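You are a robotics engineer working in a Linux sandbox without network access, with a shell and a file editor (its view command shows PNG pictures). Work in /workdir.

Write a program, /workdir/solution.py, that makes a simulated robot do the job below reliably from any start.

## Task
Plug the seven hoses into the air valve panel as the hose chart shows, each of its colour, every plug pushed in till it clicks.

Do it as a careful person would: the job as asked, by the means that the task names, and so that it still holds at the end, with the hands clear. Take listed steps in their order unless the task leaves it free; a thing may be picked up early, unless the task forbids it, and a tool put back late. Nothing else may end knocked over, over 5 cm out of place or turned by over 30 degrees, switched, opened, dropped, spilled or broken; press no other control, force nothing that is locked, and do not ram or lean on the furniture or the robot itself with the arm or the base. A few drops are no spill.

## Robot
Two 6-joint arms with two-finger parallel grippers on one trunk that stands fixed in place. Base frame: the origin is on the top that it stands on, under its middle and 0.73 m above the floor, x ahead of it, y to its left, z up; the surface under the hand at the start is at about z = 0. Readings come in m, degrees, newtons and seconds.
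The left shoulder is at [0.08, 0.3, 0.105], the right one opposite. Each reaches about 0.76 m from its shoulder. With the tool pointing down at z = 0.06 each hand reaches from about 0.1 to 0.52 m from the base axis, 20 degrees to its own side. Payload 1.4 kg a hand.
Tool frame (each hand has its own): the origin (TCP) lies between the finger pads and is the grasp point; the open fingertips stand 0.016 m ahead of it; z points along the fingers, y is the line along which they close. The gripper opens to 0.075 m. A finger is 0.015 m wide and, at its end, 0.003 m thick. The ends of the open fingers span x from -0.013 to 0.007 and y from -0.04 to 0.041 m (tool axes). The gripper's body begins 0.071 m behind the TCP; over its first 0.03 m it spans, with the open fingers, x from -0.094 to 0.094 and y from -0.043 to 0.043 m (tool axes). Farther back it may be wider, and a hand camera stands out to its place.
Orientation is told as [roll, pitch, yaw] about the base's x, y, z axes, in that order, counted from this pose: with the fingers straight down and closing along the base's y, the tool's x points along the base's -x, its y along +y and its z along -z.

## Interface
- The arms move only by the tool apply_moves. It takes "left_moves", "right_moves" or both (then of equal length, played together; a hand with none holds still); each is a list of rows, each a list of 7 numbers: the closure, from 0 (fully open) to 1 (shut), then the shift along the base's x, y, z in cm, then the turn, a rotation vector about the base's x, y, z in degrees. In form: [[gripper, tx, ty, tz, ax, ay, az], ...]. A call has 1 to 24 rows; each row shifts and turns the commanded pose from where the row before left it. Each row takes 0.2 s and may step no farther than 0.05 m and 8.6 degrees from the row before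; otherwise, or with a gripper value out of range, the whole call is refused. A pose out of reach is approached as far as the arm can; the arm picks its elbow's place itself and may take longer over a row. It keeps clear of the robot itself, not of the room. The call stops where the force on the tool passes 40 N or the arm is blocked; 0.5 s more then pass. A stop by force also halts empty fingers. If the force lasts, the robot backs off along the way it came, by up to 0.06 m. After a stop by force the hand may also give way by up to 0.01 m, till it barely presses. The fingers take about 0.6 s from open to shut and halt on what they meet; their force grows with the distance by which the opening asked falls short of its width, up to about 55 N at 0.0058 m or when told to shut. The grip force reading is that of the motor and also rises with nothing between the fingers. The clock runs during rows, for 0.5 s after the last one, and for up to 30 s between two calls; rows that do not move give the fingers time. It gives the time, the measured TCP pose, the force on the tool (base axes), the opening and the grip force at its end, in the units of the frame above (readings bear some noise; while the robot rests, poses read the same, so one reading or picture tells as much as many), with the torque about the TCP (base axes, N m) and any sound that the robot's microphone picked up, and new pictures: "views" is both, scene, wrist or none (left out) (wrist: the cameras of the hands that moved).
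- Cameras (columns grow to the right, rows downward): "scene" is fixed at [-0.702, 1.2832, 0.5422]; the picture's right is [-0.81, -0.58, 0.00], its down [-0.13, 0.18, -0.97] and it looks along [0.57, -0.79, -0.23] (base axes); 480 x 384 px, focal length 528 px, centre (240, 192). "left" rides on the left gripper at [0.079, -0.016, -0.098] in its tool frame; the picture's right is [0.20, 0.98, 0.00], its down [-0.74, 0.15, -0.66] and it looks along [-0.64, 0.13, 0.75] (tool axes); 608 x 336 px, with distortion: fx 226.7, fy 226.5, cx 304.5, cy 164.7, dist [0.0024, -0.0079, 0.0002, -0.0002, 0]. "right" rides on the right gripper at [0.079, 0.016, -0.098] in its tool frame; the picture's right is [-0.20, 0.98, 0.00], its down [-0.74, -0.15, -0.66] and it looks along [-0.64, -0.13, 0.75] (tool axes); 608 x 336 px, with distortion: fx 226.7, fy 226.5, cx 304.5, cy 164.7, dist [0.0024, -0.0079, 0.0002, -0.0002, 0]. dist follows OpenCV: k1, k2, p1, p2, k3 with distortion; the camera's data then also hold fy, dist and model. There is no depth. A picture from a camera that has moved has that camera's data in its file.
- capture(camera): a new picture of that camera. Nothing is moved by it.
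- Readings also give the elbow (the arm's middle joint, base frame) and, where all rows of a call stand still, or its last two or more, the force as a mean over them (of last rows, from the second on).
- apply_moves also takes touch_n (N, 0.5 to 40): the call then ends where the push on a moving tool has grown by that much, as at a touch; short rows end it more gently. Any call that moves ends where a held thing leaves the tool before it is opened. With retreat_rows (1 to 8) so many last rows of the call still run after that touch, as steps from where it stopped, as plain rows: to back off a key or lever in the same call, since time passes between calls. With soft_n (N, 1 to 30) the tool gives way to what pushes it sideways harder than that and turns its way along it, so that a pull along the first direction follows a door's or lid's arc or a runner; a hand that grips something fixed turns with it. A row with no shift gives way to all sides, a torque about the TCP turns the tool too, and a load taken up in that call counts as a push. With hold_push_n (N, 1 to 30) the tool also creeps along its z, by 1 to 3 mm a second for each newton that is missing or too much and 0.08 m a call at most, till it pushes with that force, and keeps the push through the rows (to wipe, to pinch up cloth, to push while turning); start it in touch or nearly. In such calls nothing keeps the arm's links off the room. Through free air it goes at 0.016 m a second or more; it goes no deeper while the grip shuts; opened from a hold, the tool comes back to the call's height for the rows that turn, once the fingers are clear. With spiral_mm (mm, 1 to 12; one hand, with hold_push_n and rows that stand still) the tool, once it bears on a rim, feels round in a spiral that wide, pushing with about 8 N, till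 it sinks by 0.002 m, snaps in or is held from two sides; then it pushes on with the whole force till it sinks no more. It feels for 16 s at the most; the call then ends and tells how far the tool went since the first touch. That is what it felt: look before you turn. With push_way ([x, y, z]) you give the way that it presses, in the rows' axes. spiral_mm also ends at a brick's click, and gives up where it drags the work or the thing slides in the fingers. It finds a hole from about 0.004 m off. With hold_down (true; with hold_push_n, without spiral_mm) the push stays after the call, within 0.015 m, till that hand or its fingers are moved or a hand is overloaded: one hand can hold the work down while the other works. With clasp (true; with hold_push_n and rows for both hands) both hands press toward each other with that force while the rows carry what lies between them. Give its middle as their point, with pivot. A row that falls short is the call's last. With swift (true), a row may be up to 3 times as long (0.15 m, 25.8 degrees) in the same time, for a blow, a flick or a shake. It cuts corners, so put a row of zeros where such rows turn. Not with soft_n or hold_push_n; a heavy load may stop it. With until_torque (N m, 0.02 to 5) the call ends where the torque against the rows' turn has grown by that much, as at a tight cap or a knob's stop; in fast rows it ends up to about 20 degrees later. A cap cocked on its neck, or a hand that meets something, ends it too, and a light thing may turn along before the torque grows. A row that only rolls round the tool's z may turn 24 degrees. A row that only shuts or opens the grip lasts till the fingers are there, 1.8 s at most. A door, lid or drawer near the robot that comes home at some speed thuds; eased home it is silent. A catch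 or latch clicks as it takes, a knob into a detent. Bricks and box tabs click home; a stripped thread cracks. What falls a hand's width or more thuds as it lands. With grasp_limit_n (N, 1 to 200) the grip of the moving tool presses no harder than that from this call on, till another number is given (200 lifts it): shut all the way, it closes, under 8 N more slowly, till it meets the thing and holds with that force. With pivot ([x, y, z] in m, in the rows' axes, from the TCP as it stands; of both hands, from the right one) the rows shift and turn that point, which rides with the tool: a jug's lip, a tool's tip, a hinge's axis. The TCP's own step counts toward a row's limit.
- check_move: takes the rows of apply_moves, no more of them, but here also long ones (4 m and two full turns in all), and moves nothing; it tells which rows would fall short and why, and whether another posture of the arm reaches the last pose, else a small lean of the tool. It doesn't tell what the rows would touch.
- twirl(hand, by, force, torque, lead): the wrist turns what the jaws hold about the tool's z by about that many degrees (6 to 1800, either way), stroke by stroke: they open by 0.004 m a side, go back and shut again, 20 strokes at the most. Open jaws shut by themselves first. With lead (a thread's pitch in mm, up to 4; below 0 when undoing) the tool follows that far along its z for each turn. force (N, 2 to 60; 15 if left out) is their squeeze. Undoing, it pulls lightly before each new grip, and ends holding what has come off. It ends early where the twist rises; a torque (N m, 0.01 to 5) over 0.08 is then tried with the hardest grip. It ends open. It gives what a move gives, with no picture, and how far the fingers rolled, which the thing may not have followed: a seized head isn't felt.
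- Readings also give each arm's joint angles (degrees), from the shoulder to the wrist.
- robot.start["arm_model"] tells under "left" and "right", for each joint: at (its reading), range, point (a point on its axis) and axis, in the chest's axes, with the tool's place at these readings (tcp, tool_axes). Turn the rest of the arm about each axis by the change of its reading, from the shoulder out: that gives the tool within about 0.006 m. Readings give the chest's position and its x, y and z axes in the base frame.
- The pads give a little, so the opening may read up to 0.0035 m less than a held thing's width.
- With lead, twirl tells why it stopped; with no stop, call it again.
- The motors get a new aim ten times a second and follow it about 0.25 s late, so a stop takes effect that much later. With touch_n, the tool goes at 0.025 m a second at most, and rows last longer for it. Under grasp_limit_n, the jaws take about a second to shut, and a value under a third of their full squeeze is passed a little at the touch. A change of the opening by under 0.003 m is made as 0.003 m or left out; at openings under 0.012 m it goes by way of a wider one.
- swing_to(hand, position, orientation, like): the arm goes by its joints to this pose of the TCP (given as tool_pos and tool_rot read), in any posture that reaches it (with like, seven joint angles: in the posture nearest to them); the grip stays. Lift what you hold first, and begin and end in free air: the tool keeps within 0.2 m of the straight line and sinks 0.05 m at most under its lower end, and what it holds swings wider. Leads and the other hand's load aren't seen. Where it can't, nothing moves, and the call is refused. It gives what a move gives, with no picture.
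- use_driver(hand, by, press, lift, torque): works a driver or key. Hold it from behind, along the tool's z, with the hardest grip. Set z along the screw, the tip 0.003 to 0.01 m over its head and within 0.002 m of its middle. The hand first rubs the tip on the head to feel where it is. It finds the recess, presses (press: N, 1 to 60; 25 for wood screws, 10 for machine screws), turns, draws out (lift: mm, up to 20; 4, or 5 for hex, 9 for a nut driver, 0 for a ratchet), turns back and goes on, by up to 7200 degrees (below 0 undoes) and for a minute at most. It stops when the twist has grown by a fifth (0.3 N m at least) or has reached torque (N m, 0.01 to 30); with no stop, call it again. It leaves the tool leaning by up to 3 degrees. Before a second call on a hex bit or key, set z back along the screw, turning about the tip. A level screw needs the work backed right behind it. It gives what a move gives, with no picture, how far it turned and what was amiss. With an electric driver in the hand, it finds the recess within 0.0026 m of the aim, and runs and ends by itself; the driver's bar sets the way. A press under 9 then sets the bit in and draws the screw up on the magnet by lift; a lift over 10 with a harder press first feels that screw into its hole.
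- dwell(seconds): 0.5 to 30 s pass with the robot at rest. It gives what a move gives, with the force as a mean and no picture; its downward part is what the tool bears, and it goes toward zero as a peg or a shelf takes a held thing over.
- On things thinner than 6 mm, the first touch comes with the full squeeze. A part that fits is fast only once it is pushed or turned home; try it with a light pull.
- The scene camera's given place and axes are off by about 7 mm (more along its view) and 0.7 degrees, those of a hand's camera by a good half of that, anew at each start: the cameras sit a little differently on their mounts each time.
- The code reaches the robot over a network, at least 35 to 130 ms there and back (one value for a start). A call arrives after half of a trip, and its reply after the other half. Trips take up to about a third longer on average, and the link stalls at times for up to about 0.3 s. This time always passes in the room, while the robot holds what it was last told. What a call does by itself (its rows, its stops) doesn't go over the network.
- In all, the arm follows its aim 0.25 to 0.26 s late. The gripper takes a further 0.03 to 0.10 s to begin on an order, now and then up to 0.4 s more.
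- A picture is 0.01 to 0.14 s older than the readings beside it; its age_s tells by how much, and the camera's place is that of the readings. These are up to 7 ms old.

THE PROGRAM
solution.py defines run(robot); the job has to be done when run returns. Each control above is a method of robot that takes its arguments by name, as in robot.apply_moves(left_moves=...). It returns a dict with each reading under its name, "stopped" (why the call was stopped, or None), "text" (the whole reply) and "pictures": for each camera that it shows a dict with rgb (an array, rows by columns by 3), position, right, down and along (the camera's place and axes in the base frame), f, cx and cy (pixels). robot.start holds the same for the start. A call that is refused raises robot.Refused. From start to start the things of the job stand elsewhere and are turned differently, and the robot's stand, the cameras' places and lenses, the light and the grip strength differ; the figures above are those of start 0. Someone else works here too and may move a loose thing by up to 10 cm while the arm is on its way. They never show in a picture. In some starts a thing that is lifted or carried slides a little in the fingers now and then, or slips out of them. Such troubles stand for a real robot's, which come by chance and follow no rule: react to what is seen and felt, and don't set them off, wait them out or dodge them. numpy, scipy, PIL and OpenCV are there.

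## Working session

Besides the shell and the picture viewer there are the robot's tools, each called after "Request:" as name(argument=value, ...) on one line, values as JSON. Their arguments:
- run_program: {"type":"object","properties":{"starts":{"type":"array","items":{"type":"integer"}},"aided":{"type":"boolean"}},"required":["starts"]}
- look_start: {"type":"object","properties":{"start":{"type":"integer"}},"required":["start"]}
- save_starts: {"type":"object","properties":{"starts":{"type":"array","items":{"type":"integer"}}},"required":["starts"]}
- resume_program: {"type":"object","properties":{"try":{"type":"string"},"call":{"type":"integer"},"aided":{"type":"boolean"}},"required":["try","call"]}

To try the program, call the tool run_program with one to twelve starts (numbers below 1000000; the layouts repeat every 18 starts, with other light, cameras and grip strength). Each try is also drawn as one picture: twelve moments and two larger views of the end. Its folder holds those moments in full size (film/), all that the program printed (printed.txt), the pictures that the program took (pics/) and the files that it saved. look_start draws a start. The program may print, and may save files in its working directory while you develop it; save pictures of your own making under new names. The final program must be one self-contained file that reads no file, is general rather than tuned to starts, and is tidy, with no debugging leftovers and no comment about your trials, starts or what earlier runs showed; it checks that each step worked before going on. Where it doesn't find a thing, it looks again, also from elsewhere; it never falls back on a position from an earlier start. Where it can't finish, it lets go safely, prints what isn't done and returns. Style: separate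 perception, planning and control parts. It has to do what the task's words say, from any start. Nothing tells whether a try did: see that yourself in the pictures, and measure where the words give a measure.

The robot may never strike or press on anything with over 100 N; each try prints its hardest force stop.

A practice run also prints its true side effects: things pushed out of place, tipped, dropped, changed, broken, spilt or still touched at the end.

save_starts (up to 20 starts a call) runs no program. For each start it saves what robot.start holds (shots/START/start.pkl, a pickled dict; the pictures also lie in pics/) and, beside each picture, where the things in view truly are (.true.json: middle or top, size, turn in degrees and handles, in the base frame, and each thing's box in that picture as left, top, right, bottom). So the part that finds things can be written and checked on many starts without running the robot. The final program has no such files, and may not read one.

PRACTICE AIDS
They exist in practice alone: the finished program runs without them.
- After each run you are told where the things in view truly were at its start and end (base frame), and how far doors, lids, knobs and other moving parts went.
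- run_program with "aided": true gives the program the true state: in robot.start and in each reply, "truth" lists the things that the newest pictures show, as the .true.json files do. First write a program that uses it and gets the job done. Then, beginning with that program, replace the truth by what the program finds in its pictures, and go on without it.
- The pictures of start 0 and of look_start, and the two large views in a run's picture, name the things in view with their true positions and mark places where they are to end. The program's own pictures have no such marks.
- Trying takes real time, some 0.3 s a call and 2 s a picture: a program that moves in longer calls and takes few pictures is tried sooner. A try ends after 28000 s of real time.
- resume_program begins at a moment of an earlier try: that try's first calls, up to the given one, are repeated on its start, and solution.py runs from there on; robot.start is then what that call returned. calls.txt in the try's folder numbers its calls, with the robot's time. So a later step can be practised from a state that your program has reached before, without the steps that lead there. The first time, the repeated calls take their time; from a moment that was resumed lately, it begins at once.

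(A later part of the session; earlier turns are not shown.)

```bash
cd /workdir && wc -l src/*.py && cat src/a_model.py && cat dev/mk.sh && cat dev/trace.py
```

```text
    86 src/a_model.py
   248 src/b_geometry.py
   335 src/c_track.py
   344 src/d_plug.py
   142 src/e_world.py
   372 src/f_plan.py
   131 src/g_arm.py
   275 src/h_hand.py
   251 src/i_job.py
  2184 total
"""Plugs the seven air hoses into the valve panel as the hose chart shows.

Parts: the known shapes, geometry, perception, planning, control and the job.
Lengths are in metres, joint angles in degrees, other angles in radians.
"""
import copy
import functools
import itertools
import math
from dataclasses import dataclass

import cv2
import numpy as np
from scipy.ndimage import map_coordinates
from scipy.spatial import cKDTree
from scipy.spatial.transform import Rotation

# ======================================================================================
# Known shapes
# ======================================================================================

MM = 0.001
UP = np.array([0.0, 0.0, 1.0])
SIDES = ("left", "right")

# The hose chart: each hose's colour and sockets, from the back of the panel to its front and
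# with the outer socket first, so that finished hoses are least in the way.
CHART = (("red", 12, 14), ("red", 13, 11), ("yellow", 5, 10), ("yellow", 7, 8),
         ("blue", 2, 9), ("blue", 1, 4), ("blue", 3, 6))
COLOURS = ("red", "yellow", "blue")
HOSE_LENGTHS = {"red": 0.26, "yellow": 0.32, "blue": 0.22}
PLUG_SPACING = 0.045
# How much less than its length a hose spans when its free plug trails over the table, and the
# hand's height at which that plug hangs under it.
TRAIL_SLACK, HANGING_HEIGHT = 0.095, 0.21

# The panel in its own frame: x towards the chart, y to the left, z up from the table.
PLATE_TOP, BLOCK_TOP, COLLAR_MID, COLLAR_TOP = 0.0074, 0.0338, 0.0385, 0.0397
COLLAR_RING, COLLAR_ROUND = 0.00662, 0.00107
SOCKETS = {n: np.array(xy) * MM for n, xy in {
    1: (-82, 42), 2: (-82, 0), 3: (-82, -42), 4: (-35, 135), 5: (10, 135), 6: (-35, -135),
    7: (10, -135), 8: (-2, 66), 9: (-20, 0), 10: (-2, -66), 11: (24, 22), 12: (24, -22),
    13: (95, 125), 14: (95, -5)}.items()}
BUTTONS = np.array([(-79, 132), (-79, -132)]) * MM
PLATE = np.array([-118.0, 131.6, -174.8, 174.8]) * MM
BLOCKS = np.array([(-104.9, 27.8, 100.2, 162.2), (-104.9, 27.8, -162.2, -100.2),
                   (-42.9, 45.8, -89.6, 89.6), (-104.9, -52.3, -67.6, 67.6),
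                   (71.7, 117.4, 95.3, 144.5), (71.7, 117.4, -24.5, 24.5)]) * MM
# Cylinder, piston rod and brass valve as boxes (x0, x1, y0, y1, z0, z1).
FITTINGS = np.array([(81, 108, 24, 96, 0, 33), (91, 98, -78, -24, 0, 24),
                     (80, 109, -130, -72, 0, 36), (44, 140, -130, -105, 0, 34)]) * MM
# Outer walls of the blocks that can stand a plug upright: two ends and the inward direction.
WALLS = np.array([(-104.9, -60, -104.9, 60, 0), (-104.9, 108, -104.9, 154, 0), (-104.9, -154, -104.9, -108, 0),
                  (-97, 162.2, 20, 162.2, -90), (-97, -162.2, 20, -162.2, 90),
                  (80, 144.5, 109, 144.5, -90)]) * [MM, MM, MM, MM, math.pi / 180]

# The chart's stand, measured from the green dot on it: the dot's height, the foot's distance
# in front of it, the left and right ends, the top, and how far the face leans back.
DOT_HEIGHT, CHART_FOOT, CHART_LEFT, CHART_RIGHT, CHART_TOP, CHART_LEAN = 0.054, 0.032, 0.05, 0.372, 0.27, 0.52

# The plug along its axis, from the middle of the eight-sided body towards the stem.
BODY_HALF, BODY_FLAT, STEM_END, STEM_RADIUS = 0.012, 0.0065, 0.026, 0.003
BODY_RINGS = ((0.006, BODY_HALF), (BODY_FLAT, 0.0115), (BODY_FLAT, -0.0115), (0.006, -BODY_HALF))
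CONE_END, CONE_RADII, HOSE_RADIUS, RIM_RADIUS, STEM_BEVEL = -0.020, (0.005, 0.0033), 0.002, 0.0054, 0.0015
OCTAGON = np.array([(math.cos(a), math.sin(a), 0.0) for a in np.radians(np.arange(22.5, 360, 45))]) / 0.9239

# Outline of the two fingers as the left camera sees them (tool frame, fingers shut).
# The right gripper is the mirror image.
FINGER_OUTLINES = (
    np.array([(-46.9, -1.2, -42.3), (-11.2, -0.1, 13.7), (6.8, 0.3, 16.2), (7.0, -2.6, 14.2),
              (7.2, -7.2, -12.1), (9.1, -23.7, -55.3), (9.2, -23.7, -63.0),
              (-10.4, -23.3, -63.4)]) * MM,
    np.array([(-44.6, 0.6, -37.3), (-5.5, 0.3, 14.7), (7.2, 0.3, 14.8), (7.2, 3.0, 14.5),
              (7.2, 7.8, -11.9), (7.9, 22.7, -49.5), (8.2, 22.5, -71.7)]) * MM)
FULL_OPENING, PICK_OPENING, FINGERTIP = 0.075, 0.03, 0.0155
# Where the pads hold a plug (tool frame), and the places on its axis for a hold by its end or middle.
PAD, END_HOLD, MIDDLE_HOLD = np.array([0.0005, 0.0, 0.0105]), -0.011, -0.005
# The angles in the tool at which a plug can be pushed into a socket.
UPRIGHT = np.radians((50, 102))
# A finger in steps from its tip (x0, thickness, z0, z1), and the rest of the left hand as boxes.
FINGER_STEPS = np.array([(-8, 4, 9, 15.5), (-16, 6, -1, 9), (-25, 8, -13, -1), (-35, 14, -27, -13),
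                         (-47, 20, -42, -27), (-60, 24, -66, -42)]) * MM
HAND_BOXES = np.array([(-94, 10, -45, 45, -170, -66), (62, 95, -34, 2, -118, -84),
                       (10, 62, -22, -2, -130, -105)]) * MM
# The robot's own posts on the table: x, y, radius and height.
POSTS = np.array([(0.0, 0.0, 0.055, 0.6), (0.06, 0.3, 0.05, 0.4), (0.06, -0.3, 0.05, 0.4)])
#!/bin/bash
# mk.sh LIMIT [run call] : build solution.py with the tracer
cd /workdir; cat src/*.py dev/trace.py > solution.py
if [ -n "$2" ]; then echo "LIMIT=$1; RESUME=('$2',$3)" >> solution.py; else echo "LIMIT=$1; RESUME=None" >> solution.py; fi
python3 -c "import ast;ast.parse(open('/workdir/solution.py').read())"; python3 -m pyflakes src/../solution.py 2>/dev/null | grep undefined


# ---------------- dev harness ----------------
import pickle, time, traceback, os, sys, types
np.set_printoptions(suppress=True, precision=1, linewidth=220)
SPY=None; T0=time.time(); DEPTH=[0]; D=math.degrees
def log(*a):
    with open('dev.txt','a') as f: print('[%d]'%(SPY.n if SPY else 0)+' '*DEPTH[0],*a,file=f)
class Spy:
    def __init__(s,robot,n0=0):
        s.r=robot; s.start=robot.start; s.Refused=robot.Refused; s.n=n0; s.truth=[]; s.t=0; s.pics=0; s.last=None
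    def __getattr__(s,name):
        if name.startswith('__'): raise AttributeError(name)
        f=getattr(s.r,name)
        def g(**k):
            try: r=f(**k)
            except s.Refused as e: log('REFUSED',e); raise
            s.n+=1; s.t=r.get('time_s',s.t)
            if name=='capture': s.truth=r.get('truth',[]); s.pics+=1; cv2.imwrite('p%04d_%s.jpg'%(s.n,k['camera']),r["pictures"][k["camera"]]['rgb'][...,2::-1],[1,92])
            if r.get('stopped'): log('STOP',r['stopped'][:70])
            for l in r['text'].split('\n'):
                if not l.startswith(('left_','right_','time_s','chest','stopped','left joints','right joints')) and 'stops so far' not in l and name!='capture' and l.strip(): log('>',l[:200])
            return r
        return g
    def __reduce__(s): return (dict,())
def hs(h): return 'none' if h is None else 'p%s phi %.0f along %.1f'%(h.p*1000,D(hold_angle(h)),hold_place(h)*1000)
def ps(p): return 'none' if p is None else '%s %s ax%s sc %.2f'%(p.colour,(p.pose.p*1000).round(),(p.axis*10),p.score)
def near_truth(colour,x):
    P=[t for t in SPY.truth if t['name']==colour+' hose plug']
    if not P: return None
    return min(P,key=lambda t:np.linalg.norm(np.array(t['centre'])-x))
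def ts(colour,pose):
    x=pose.apply(UP*0.0031); t=near_truth(colour,x)
    return '' if t is None else '| truth d%s tilt %s (est %.0f)'%(((np.array(t['centre'])-x)*1000).round(),t['tilt'],D(math.acos(min(1,abs(pose.R[2,2])))))
def wrap(owner,name,before=None,after=None):
    f=owner[name] if isinstance(owner,dict) else getattr(owner,name)
    def g(*a,**k):
        if before: log(name,before(*a,**k))
        DEPTH[0]+=1; t=time.time()
        try: r=f(*a,**k)
        except Trouble as e:
            if not hasattr(e,'said'): e.said=1; log('TROUBLE',name,e)
            raise
        finally: DEPTH[0]-=1
        if after: log(name,'->',after(r,*a,**k),'(%.1fs)'%(time.time()-t) if time.time()-t>1.5 else '')
        return r
    if isinstance(owner,dict): owner[name]=g
    else: setattr(owner,name,g)
def tl(T): return '%s h %.0f lean %.0f'%((T.p*1000).round(),D(math.atan2(-T.R[0,1],T.R[1,1])),D(math.acos(min(1,-T.R[2,2]))))
def tipof(h,i): return ((h.arm.tool@h.held).apply(UP*STEM_END)-h.world.mouth(i.socket))*1000
def save_ck(job,*a):
    JOB[0]=job; vp={s:h.viewpoints for s,h in job.hands.items()}
    for h in job.hands.values(): h.viewpoints=None; h.arm.reply=None
    pickle.dump(job,open('ck_%d.pkl'%SPY.n,'wb'))
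    if not os.path.exists('lens.pkl'): pickle.dump({s:v.lens for s,v in vp.items()},open('lens.pkl','wb'))
    for s,h in job.hands.items(): h.viewpoints=vp[s]
    return '==== %s sim %.0f real %.0f pics %d'%(a,SPY.t,time.time()-T0,SPY.pics)
G=globals()
_fhp=fit_held_plug
def fit_held_plug(view,colour,expected,miss):
    h=JOB[0].hands[JOB[0].active]; v=copy.copy(view); v.grey=v.colours=None; v.horizon=v.horizon>0
    with open('held.pkl','ab') as f: pickle.dump((SPY.n,h.side,v,colour,expected,h.arm.tool,SPY.truth,h.arm.width),f)
    r=_fhp(view,colour,expected,miss)
    if not r[1] and abs(hold_angle(expected)-1.45)<0.5: log('UNCLEAR',hs(r[0]))
    return r
JOB=[None]
wrap(Job,'plug_in',save_ck)
wrap(Job,'find_panel',None,lambda r,j:'%d views %s'%(len(r),j.calibration.state[:3]*1000))
wrap(Job,'survey',None,lambda r,j,*a,**k:'%s dot %s'%([len(j.world.loose(c)) for c in COLOURS],j.world.dot is not None))
wrap(Job,'scan',None,lambda r,j,c,*a,**k:ps(r)+(ts(c,r.pose) if r else ''))
wrap(G,'find_plugs',None,lambda r,v,*a:'%d views: '%len(v)+'; '.join(ps(p) for p in r))
wrap(Hand,'take',lambda h,g,t:'%s %s | %s | tool %s'%(g.side,ps(g.plug),hs(g.held),tl(g.tool)),lambda r,h,*a:'%s w %.1f'%(hs(h.held),h.arm.width*1000))
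wrap(Hand,'find_again',None,lambda r,h,g,drop=0:'%s %s drop %.1f err %s %s'%(r,ps(g.plug),drop*1000,(g.tool.p-h.arm.tool.p)*1000,ts(g.plug.colour,g.plug.pose)))
wrap(Hand,'measure_held',None,lambda r,h,*a:'%s w %.1f %s'%(hs(h.held),h.arm.width*1000,ts(h.grasp.plug.colour,h.arm.tool@h.held)))
wrap(Hand,'stand_up',lambda h,s,t:'%s sense %d slope %.0f end %.0f'%((s.spot[:2]*1000).round(),s.sense,D(s.slope),D(s.angle)))
wrap(Hand,'insert',lambda h,i,t:'%d %s land %s'%(i.socket,tl(i.tool(h.world,h.held)),None if i.landing is None else (i.landing*1000).round()),lambda r,*a:r)
def tl2(h): return np.degrees((h.arm.tool@h.held).R[:2,2])
INS=[None]
_ins=Hand.insert
def _i2(h,i,t): INS[0]=i; return _ins(h,i,t)
Hand.insert=_i2
wrap(Hand,'press',None,lambda r,h,e,s,*a:'%s tip %s tilt %s F %s w %.1f'%(s[-1][:2],tipof(h,INS[0]),tl2(h),h.arm.force,h.arm.width*1000))
NN=[0]
_nd=Arm.nudge
def _n2(a,p,t):
    NN[0]+=1; q,l,T=a.q,a.lead,a.tool; _nd(a,p,t)
    with open('nudge.pkl','ab') as f: pickle.dump((SPY.n,a.side,q,l,a.goal,a.lead,a.q,t,a.tool.apply(T.local(p))-p),f)
Arm.nudge=_n2
def _dp(h,*d):
    a=tipof(h,INS[0]); r=_dip(h,*d); log('dip after %d nudges from %s to %s tilt %s F %s'%(NN[0],a,tipof(h,INS[0]),tl2(h),h.arm.force)); NN[0]=0; return r
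_dip=Hand.dip; Hand.dip=_dp
def _sp(r,h):
    d=h.arm.tool.twist_to(r[1]); x=h.held.apply(UP*STEM_END)
    with open('flex.pkl','ab') as f: pickle.dump((h.side,h.arm.q,h.arm.tool,r[1],x,h.arm.force,h.arm.goal,h.arm.load,h.arm.lead),f)
    return 'flex %s rot %s F %s'%((r[1].apply(x)-h.tip)*1000,np.degrees(d[3:]),h.arm.force)
wrap(Hand,'see_pressed',None,_sp)
_look=Hand.look
def look(h):
    x=np.array([0,0,0.045]); a=h.arm.tool.apply(x); v=_look(h); d=(h.arm.tool.apply(x)-a)*1000
    if h.held is not None: log('look moved',d)
    return v
Hand.look=look
wrap(Hand,'put_back',lambda *a:'')
wrap(Hand,'travel',None,lambda r,h,T,*a,**k:'%s %s F %s'%(h.side,tl(T),h.arm.force))
for n in ('run','glide','joints'): wrap(Hand,n)
_run=run
def run(robot):
    global SPY
    m=types.ModuleType('<run_path>'); m.__dict__.update(globals()); sys.modules['<run_path>']=m
    SPY=Spy(robot,RESUME[1] if RESUME else 0)
    try:
        if not RESUME: _run(SPY)
        else:
            job=pickle.load(open('/workdir/runs/%s/ck_%d.pkl'%RESUME,'rb')); job.robot=SPY
            lens=pickle.load(open('/workdir/runs/%s/lens.pkl'%RESUME[0],'rb'))
            for s,h in job.hands.items(): h.arm.robot=SPY; h.viewpoints=Viewpoints(job.world,s,lens[s])
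            job.prepare=lambda:None
            del job.prepare; Job.prepare=lambda j:None
            job.run()
    except Stop: log('stopped by harness')
    except Exception: log(traceback.format_exc()); print(traceback.format_exc()[-400:])
    log('END sim %.0f real %.0f pics %d'%(SPY.t,time.time()-T0,SPY.pics))
class Stop(BaseException): pass
COUNT=[0]
_plug_in=Job.plug_in
def _limited(*a):
    COUNT[0]+=1
    if COUNT[0]>LIMIT: save_ck(a[0]); raise Stop
    return _plug_in(*a)
Job.plug_in=_limited
```

```bash
cd /workdir && cat src/b_geometry.py src/e_world.py
```

```text
# ======================================================================================
# Geometry
# ======================================================================================

def unit(v):
    return v / np.maximum(np.linalg.norm(v, axis=-1, keepdims=True), 1e-12)


def turn(rotvec):
    return cv2.Rodrigues(np.asarray(rotvec, float))[0]


def turn_between(R_from, R_to):
    return Rotation.from_matrix(R_to @ R_from.T).as_rotvec()


def heading(angle):
    return np.array([math.cos(angle), math.sin(angle), 0.0])


def skew(v):
    return np.array([[0, -v[2], v[1]], [v[2], 0, -v[0]], [-v[1], v[0], 0]])


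@dataclass
class Pose:
    p: np.ndarray
    R: np.ndarray

    def __matmul__(self, other):
        return Pose(self.p + self.R @ other.p, self.R @ other.R)

    def inverse(self):
        return Pose(-self.R.T @ self.p, self.R.T)

    def apply(self, points):
        return np.asarray(points) @ self.R.T + self.p

    def local(self, points):
        return (np.asarray(points) - self.p) @ self.R

    def shifted(self, shift):
        return Pose(self.p + shift, self.R)

    def moved(self, twist):
        return Pose(self.p + twist[:3], turn(twist[3:]) @ self.R)

    def twist_to(self, other):
        return np.r_[other.p - self.p, turn_between(self.R, other.R)]


def box_distance(points, boxes):
    """Signed distance from each point to each box (x0, x1, y0, y1, z0, z1)."""
    gap = np.maximum(boxes[:, 0::2] - points[:, None], points[:, None] - boxes[:, 1::2])
    return np.linalg.norm(np.maximum(gap, 0), axis=2) + np.minimum(gap.max(2), 0)


def first_hit(boxes, eye, rays):
    """How many ray lengths from the eye each ray first meets one of the boxes."""
    rays = np.where(np.abs(rays) < 1e-9, 1e-9, rays)[:, None]
    near, far = (boxes[:, 0::2] - eye) / rays, (boxes[:, 1::2] - eye) / rays
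    enter, leave = np.minimum(near, far).max(2), np.maximum(near, far).min(2)
    return np.where((enter < leave) & (leave > 0), enter, np.inf).min(1)


def grid(*axes):
    return np.stack(np.meshgrid(*axes, indexing="ij"), -1).reshape(-1, len(axes))


def leaning(direction, lean):
    """Tool axes with the body side towards a heading and the fingers leaning that way."""
    return turn(UP * direction) @ turn([0, -lean, 0]) @ np.diag([-1.0, 1.0, -1.0])


def hose_curve(start, start_way, end, end_way, length):
    """Points on a smooth curve of this length that leaves each end in the given direction."""
    t = np.linspace(0, 1, 25)[:, None]
    chord = (1 - t) ** 2 * (1 + 2 * t) * start + t ** 2 * (3 - 2 * t) * end
    bulge = 3 * t * (1 - t) * ((1 - t) * start_way + t * end_way)
    curves = chord + np.linspace(0.01, length, 30)[:, None, None] * bulge
    return curves[np.abs(np.linalg.norm(np.diff(curves, axis=1), axis=2).sum(1) - length).argmin()]


def panel_boxes(filled=(), shrink=0.0):
    """Everything solid on the plate, with the plugs in the filled sockets, in the panel's frame."""
    blocks = np.c_[BLOCKS, np.zeros(len(BLOCKS)), np.full(len(BLOCKS), BLOCK_TOP)]
    posts = [(x, y, 0.014, BLOCK_TOP + 0.009) for x, y in BUTTONS] + [(*SOCKETS[n], 0.008, 0.07) for n in filled]
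    posts = [(x - half, x + half, y - half, y + half, 0, top) for x, y, half, top in posts]
    return np.vstack([blocks, FITTINGS, posts]) + shrink * np.array([1, -1, 1, -1, 0, -1])


class Kinematics:
    """Closed-form model of one arm: base yaw, three pitch joints, wrist yaw and roll."""

    UPPER, FORE, BEND, WRIST, HAND, ASIDE, SHOULDER = 0.264, 0.2522, 0.2402, 0.074, 0.1662, 0.044, 0.02

    def __init__(self, side, model, chest):
        self.sign = 1 if side == "left" else -1
        self.base = np.array(chest) + [model["point"][0][0], model["point"][0][1], model["point"][1][2]]
        self.low, self.high = np.delete(np.array(model["range"]), 2, axis=0).T

    def chain(self, q):
        """The tool's pose, and a point on each joint's axis with that axis."""
        a = np.radians(q)
        out = heading(-self.sign * a[0])
        across = np.array([-out[1], out[0], 0.0])

        def pitched(angle):
            return math.sin(angle) * out + math.cos(angle) * UP

        shoulder = self.base + self.SHOULDER * out
        elbow = shoulder + self.UPPER * pitched(a[1])
        wrist = elbow + self.FORE * pitched(a[1] + a[2] - self.BEND)
        pitch, yaw, roll = a[1] + a[2] + a[3], self.sign * (a[4] - math.pi / 2), -self.sign * a[5]
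        hub = wrist + self.WRIST * pitched(pitch)
        x0 = pitched(pitch + math.pi / 2)
        z = math.cos(yaw) * pitched(pitch) + math.sin(yaw) * across
        y0 = math.cos(yaw) * across - math.sin(yaw) * pitched(pitch)
        x = math.cos(roll) * x0 + math.sin(roll) * y0
        y = math.cos(roll) * y0 - math.sin(roll) * x0
        tool = Pose(hub + self.HAND * z + self.ASIDE * x, np.array([x, y, z]).T)
        axes = np.array([-self.sign * UP, across, across, across, -self.sign * x0, -self.sign * z])
        return tool, np.array([self.base, shoulder, elbow, wrist, hub, hub]), axes

    def forward(self, q):
        return self.chain(q)[0]

    def inverse(self, tool):
        x, z = tool.R[:, 0], tool.R[:, 2]
        hub = tool.p - self.HAND * z - self.ASIDE * x - self.base
        swing = math.atan2(hub[1], hub[0])
        out = heading(swing)
        across = np.array([-out[1], out[0], 0.0])
        pitch = math.atan2(z @ out, z[2]) % (2 * math.pi)
        yaw = math.asin(max(-1.0, min(1.0, z @ across)))
        r = math.hypot(hub[0], hub[1]) - self.SHOULDER - self.WRIST * math.sin(pitch)
        h = hub[2] - self.WRIST * math.cos(pitch)
        cos_elbow = (r * r + h * h - self.UPPER ** 2 - self.FORE ** 2) / (2 * self.UPPER * self.FORE)
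        if abs(cos_elbow) >= 1:
            return None
        bend = math.acos(cos_elbow)
        lift = math.atan2(r, h) - math.atan2(self.FORE * math.sin(bend), self.UPPER + self.FORE * cos_elbow)
        x0 = math.cos(pitch) * out - math.sin(pitch) * UP
        y0 = math.cos(yaw) * across - math.sin(yaw) * (math.sin(pitch) * out + math.cos(pitch) * UP)
        roll = math.atan2(x @ y0, x @ x0)
        elbow = bend + self.BEND
        return np.degrees([-self.sign * swing, lift, elbow, pitch - lift - elbow,
                           self.sign * yaw + math.pi / 2, -self.sign * roll])

    def margin(self, q):
        """Degrees to the nearest joint limit or to the stretched elbow."""
        return float(min((q - self.low).min(), (self.high - q).min(), q[2] - 26))

    def gravity_torques(self, q):
        tool, at, axes = self.chain(q)
        masses = ((1, 1.3, (at[1] + at[2]) / 2), (2, 1.0, (at[2] + at[3]) / 2),
                  (3, 0.45, (at[3] + at[4]) / 2), (4, 1.0, at[4] + 0.05 * tool.R[:, 2]))
        torques = np.zeros(6)
        for link, mass, centre in masses:
            lever = centre - at[:link + 1]
            torques[:link + 1] += 9.81 * mass * (lever[:, 0] * axes[:link + 1, 1]
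                                                 - lever[:, 1] * axes[:link + 1, 0])
        return torques


class View:
    """One picture with the lens and the pose (right, down, along) of its camera."""

    def __init__(self, picture):
        self.rgb = np.ascontiguousarray(picture["rgb"][..., :3])
        self.grey = cv2.GaussianBlur(self.rgb.astype(np.float32).mean(2), (0, 0), 0.5)
        u, _, vt = np.linalg.svd(np.column_stack([picture["right"], picture["down"], picture["along"]]))
        self.pose = Pose(np.array(picture["position"], float), u @ vt)
        self.focal = np.array([picture["f"], picture.get("fy", picture["f"])])
        self.centre = np.array([picture["cx"], picture["cy"]])
        self.dist = np.array(picture.get("dist", np.zeros(5)), float)
        self.size = np.array(self.grey.shape[::-1])
        self.horizon = np.full(self.grey.shape, np.inf)
        red, green, blue = cv2.GaussianBlur(self.rgb.astype(np.float32), (0, 0), 0.5).transpose(2, 0, 1)
        tints = np.array([red - 1.2 * green, green - 1.2 * blue, blue - np.maximum(red, 0.6 * green)])
        # From 0 to 1, how surely a pixel has each of the hoses' colours.
        self.colours = np.clip(tints / (np.array([red, green, blue]) + 12) / 0.42, 0, 1)

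    def at(self, pose):
        other = copy.copy(self)
        other.pose = pose
        return other

    def cut_off(self, horizon):
        """This view with nothing shown beyond the given distance at each pixel."""
        other = copy.copy(self)
        other.horizon = np.minimum(self.horizon, horizon)
        return other

    def behind(self, frame, boxes):
        """This view without what the boxes, given in that frame, hide."""
        width, height = self.size // 2
        rays = self.rays(grid(np.arange(height), np.arange(width))[:, ::-1] * 2 + 0.5) @ frame.R
        distance = first_hit(boxes, frame.local(self.pose.p), rays).reshape(height, width)
        return self.cut_off(np.kron(distance, np.ones((2, 2))) + 0.003)

    def of(self, colour):
        """This view without what hoses of the other colours hide."""
        others = np.delete(self.colours, COLOURS.index(colour), axis=0).max(0)
        return self.cut_off(np.where(others > 0.6, 0, np.inf))

    def _distortion(self, x, y):
        k1, k2, p1, p2, k3 = self.dist
        r2 = np.minimum(x * x + y * y, 4.0)
        gain = r2 * (k1 + r2 * (k2 + r2 * k3))
        return (x * gain + 2 * p1 * x * y + p2 * (r2 + 2 * x * x),
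                y * gain + 2 * p2 * x * y + p1 * (r2 + 2 * y * y))

    def project(self, points):
        local = self.pose.local(points)
        depth = np.maximum(local[..., 2], 1e-3)
        x, y = np.clip(local[..., 0] / depth, -20, 20), np.clip(local[..., 1] / depth, -20, 20)
        dx, dy = self._distortion(x, y)
        return np.stack([x + dx, y + dy], -1) * self.focal + self.centre

    def rays(self, pixels):
        seen = (np.asarray(pixels, float) - self.centre) / self.focal
        x, y = seen[..., 0], seen[..., 1]
        for _ in range(4):
            dx, dy = self._distortion(x, y)
            x, y = seen[..., 0] - dx, seen[..., 1] - dy
        return unit(np.stack([x, y, np.ones_like(x)], -1) @ self.pose.R.T)

    def on_level(self, pixels, z):
        rays = self.rays(pixels)
        return self.pose.p + rays * ((z - self.pose.p[2]) / np.minimum(rays[..., 2], -1e-3))[..., None]

    def depth(self, points):
        return self.pose.local(points)[..., 2]

    def shows(self, points, border=3):
        """Which points lie in the picture and are not known to be hidden."""
        pixels = self.project(points)
        inside = ((pixels >= border) & (pixels <= self.size - 1 - border)).all(-1)
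        index = np.clip(np.rint(pixels), 0, self.size - 1).astype(int)
        near = np.linalg.norm(points - self.pose.p, axis=-1) < self.horizon[index[..., 1], index[..., 0]]
        return inside & near & (self.depth(points) > 0.02)

    def sample(self, image, points):
        pixels = self.project(points)
        return map_coordinates(image, [pixels[..., 1], pixels[..., 0]], order=1, mode="nearest")


# ======================================================================================
# Planning: what stands where
# ======================================================================================

@functools.cache
def hand_model(side, opening):
    """The hand as boxes in the tool frame, points on them, and the room that each point needs."""
    x0, thickness, z0, z1 = FINGER_STEPS.T
    finger = np.c_[x0, 0 * x0 + 0.0075, 0 * x0 + opening / 2, thickness + opening / 2, z0, z1]

    def mirrored(boxes):
        return boxes[:, [0, 1, 3, 2, 4, 5]] * [1, 1, -1, -1, 1, 1]

    boxes = np.vstack([finger, mirrored(finger), HAND_BOXES if side == "left" else mirrored(HAND_BOXES)])
    points = np.vstack([grid(*[np.linspace(low, high, 2 + int((high - low) / 0.016)) for low, high in box.reshape(3, 2)])
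                        for box in boxes])
    points = points[(box_distance(points, boxes).min(1) > -1e-6) & (points[:, 2] > -0.135)]
    return boxes, points, 0.06 * (FINGERTIP - points[:, 2])


def pair_up(plugs):
    """The pairs among plugs of one colour that lie like the two ends of one hose."""
    def misfit(a, b):
        gap = b.pose.p - a.pose.p
        return (abs(np.linalg.norm(gap) - PLUG_SPACING) / 0.03 + np.linalg.norm(a.axis - b.axis)
                + abs(gap @ (a.axis + b.axis)) / 0.1)

    def best(rest):
        if len(rest) < 2:
            return 0.0, []
        options = [best(rest[1:])]
        for other in rest[1:]:
            if misfit(rest[0], other) < 2:
                cost, pairs = best([plug for plug in rest[1:] if plug is not other])
                options.append((cost + misfit(rest[0], other) - 2, pairs + [(rest[0], other)]))
        return min(options, key=lambda option: option[0])

    return best(list(plugs)[:10])[1]


class World:
    """The panel with its seated plugs, the chart and the loose plugs, as far as they are known."""

    def __init__(self, calibration):
        self.calibration = calibration
        self.dot, self.seated, self.plugs = None, {}, []

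    def mouth(self, socket):
        return self.calibration.panel.apply(np.r_[SOCKETS[socket], COLLAR_TOP])

    def outlet(self, socket):
        """Where the hose leaves a plug that is seated in this socket."""
        return self.mouth(socket) + UP * (BODY_HALF - CONE_END)

    def seat(self, socket):
        return plug_pose(self.mouth(socket) + UP * BODY_HALF, -UP)

    def note(self, plug):
        """Enters a loose plug in place of what was known there; returns whether it is new."""
        twins = [other for other in self.loose(plug.colour) if np.linalg.norm(other.pose.p - plug.pose.p) < 0.015]
        self.forget(*twins)
        self.plugs.append(plug)
        return not twins

    def forget(self, *plugs):
        self.plugs = [plug for plug in self.plugs if plug not in plugs]

    def loose(self, colour):
        return [plug for plug in self.plugs if plug.colour == colour]

    def pairs(self):
        return [pair for colour in COLOURS for pair in pair_up(self.loose(colour))]

    def partner(self, plug):
        return next((b if a is plug else a for a, b in self.pairs() if plug in (a, b)), None)

    def hose_needed(self, anchor, plug_pose):
        """How much hose it takes to reach from a socket to a plug without a sharp bend."""
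        chord = plug_pose.apply(UP * CONE_END) - self.outlet(anchor)
        bends = np.arccos(np.clip([unit(chord)[2], unit(chord) @ plug_pose.R[:, 2]], -1, 1))
        return np.linalg.norm(chord) + 0.018 * (bends - np.sin(bends)).sum()

    def chart_gap(self, points):
        """Distance from the chart's stand; without its dot, from wherever it may be."""
        x, y, z = self.calibration.panel.local(points).T
        front, beside = PLATE[1] + 0.005, np.abs(y + 0.01) - 0.34
        if self.dot is not None:
            front = np.maximum(front, self.dot[0] - CHART_FOOT - 0.13 * np.abs(y - self.dot[1]))
            beside = np.maximum(y - self.dot[1] - CHART_LEFT, self.dot[1] - CHART_RIGHT - y)
        ahead = (front - x) * math.cos(CHART_LEAN) + z * math.sin(CHART_LEAN)
        return np.max([ahead, beside, z - CHART_TOP], axis=0)

    def gaps(self, points):
        """Each point's distance from the nearest hard thing."""
        posts = np.linalg.norm(points[:, None, :2] - POSTS[:, :2], axis=2) - POSTS[:, 2]
        gaps = np.min([points[:, 2], self.chart_gap(points), np.maximum(posts, points[:, 2:] - POSTS[:, 3]).min(1)], 0)
        local = self.calibration.panel.local(points)
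        near = (local[:, 2] < 0.11) & (np.abs(local[:, :2]) < (0.18, 0.22)).all(1)
        boxes = np.vstack([panel_boxes(tuple(self.seated)), np.r_[PLATE, 0, PLATE_TOP]])
        gaps[near] = np.minimum(gaps[near], box_distance(local[near], boxes).min(1, initial=1.0))
        return gaps

    def clearance(self, side, tool, opening):
        _, points, room = hand_model(side, opening)
        return (self.gaps(tool.apply(points)) - room).min()

    def soft_things(self, without=None):
        """Points on the hoses and loose plugs, each with what it costs to touch it."""
        things = [(np.zeros((0, 3)), 0.0)]
        for colour, a, b in CHART:
            if a in self.seated and b in self.seated:
                things.append((hose_curve(self.outlet(a), UP, self.outlet(b), UP, HOSE_LENGTHS[colour]), 0.1))
        for a, b in self.pairs():
            if without not in (a, b):
                things.append((hose_curve(a.rear, -a.axis, b.rear, -b.axis, HOSE_LENGTHS[a.colour]), 0.5))
        things += [(plug.pose.apply(np.outer(np.linspace(CONE_END, STEM_END, 6), UP)), 1.0)
                   for plug in self.plugs if plug is not without]
        return things

    def hanging_hose(self, anchor, plug=None):
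        """The same for a hose with one plug seated; without the other's place, wherever it may hang."""
        start, length = self.outlet(anchor), HOSE_LENGTHS[self.seated[anchor]]
        if plug is not None:
            return [(hose_curve(start, UP, plug.rear, -plug.axis, length), 0.15)]
        return [(hose_curve(start, UP, start + 0.06 * heading(angle) - 0.02 * UP, UP, length), 0.05)
                for angle in np.arange(6) * math.pi / 3]


class SoftThings:
    """Tells how badly a hand would brush against things that give way."""

    def __init__(self, things):
        self.points = np.vstack([points for points, _ in things])
        self.weights = np.concatenate([np.full(len(points), weight) for points, weight in things])

    def cost(self, side, tool, opening, margin=0.01):
        local = tool.local(self.points)
        near = (np.abs(local - [0, 0, -0.08]) < np.add((0.1, 0.065, 0.1), margin)).all(1)
        gaps = box_distance(local[near], hand_model(side, opening)[0]).min(1, initial=1.0)
        return float(np.clip(1 - gaps / margin, 0, 1) @ self.weights[near])
```

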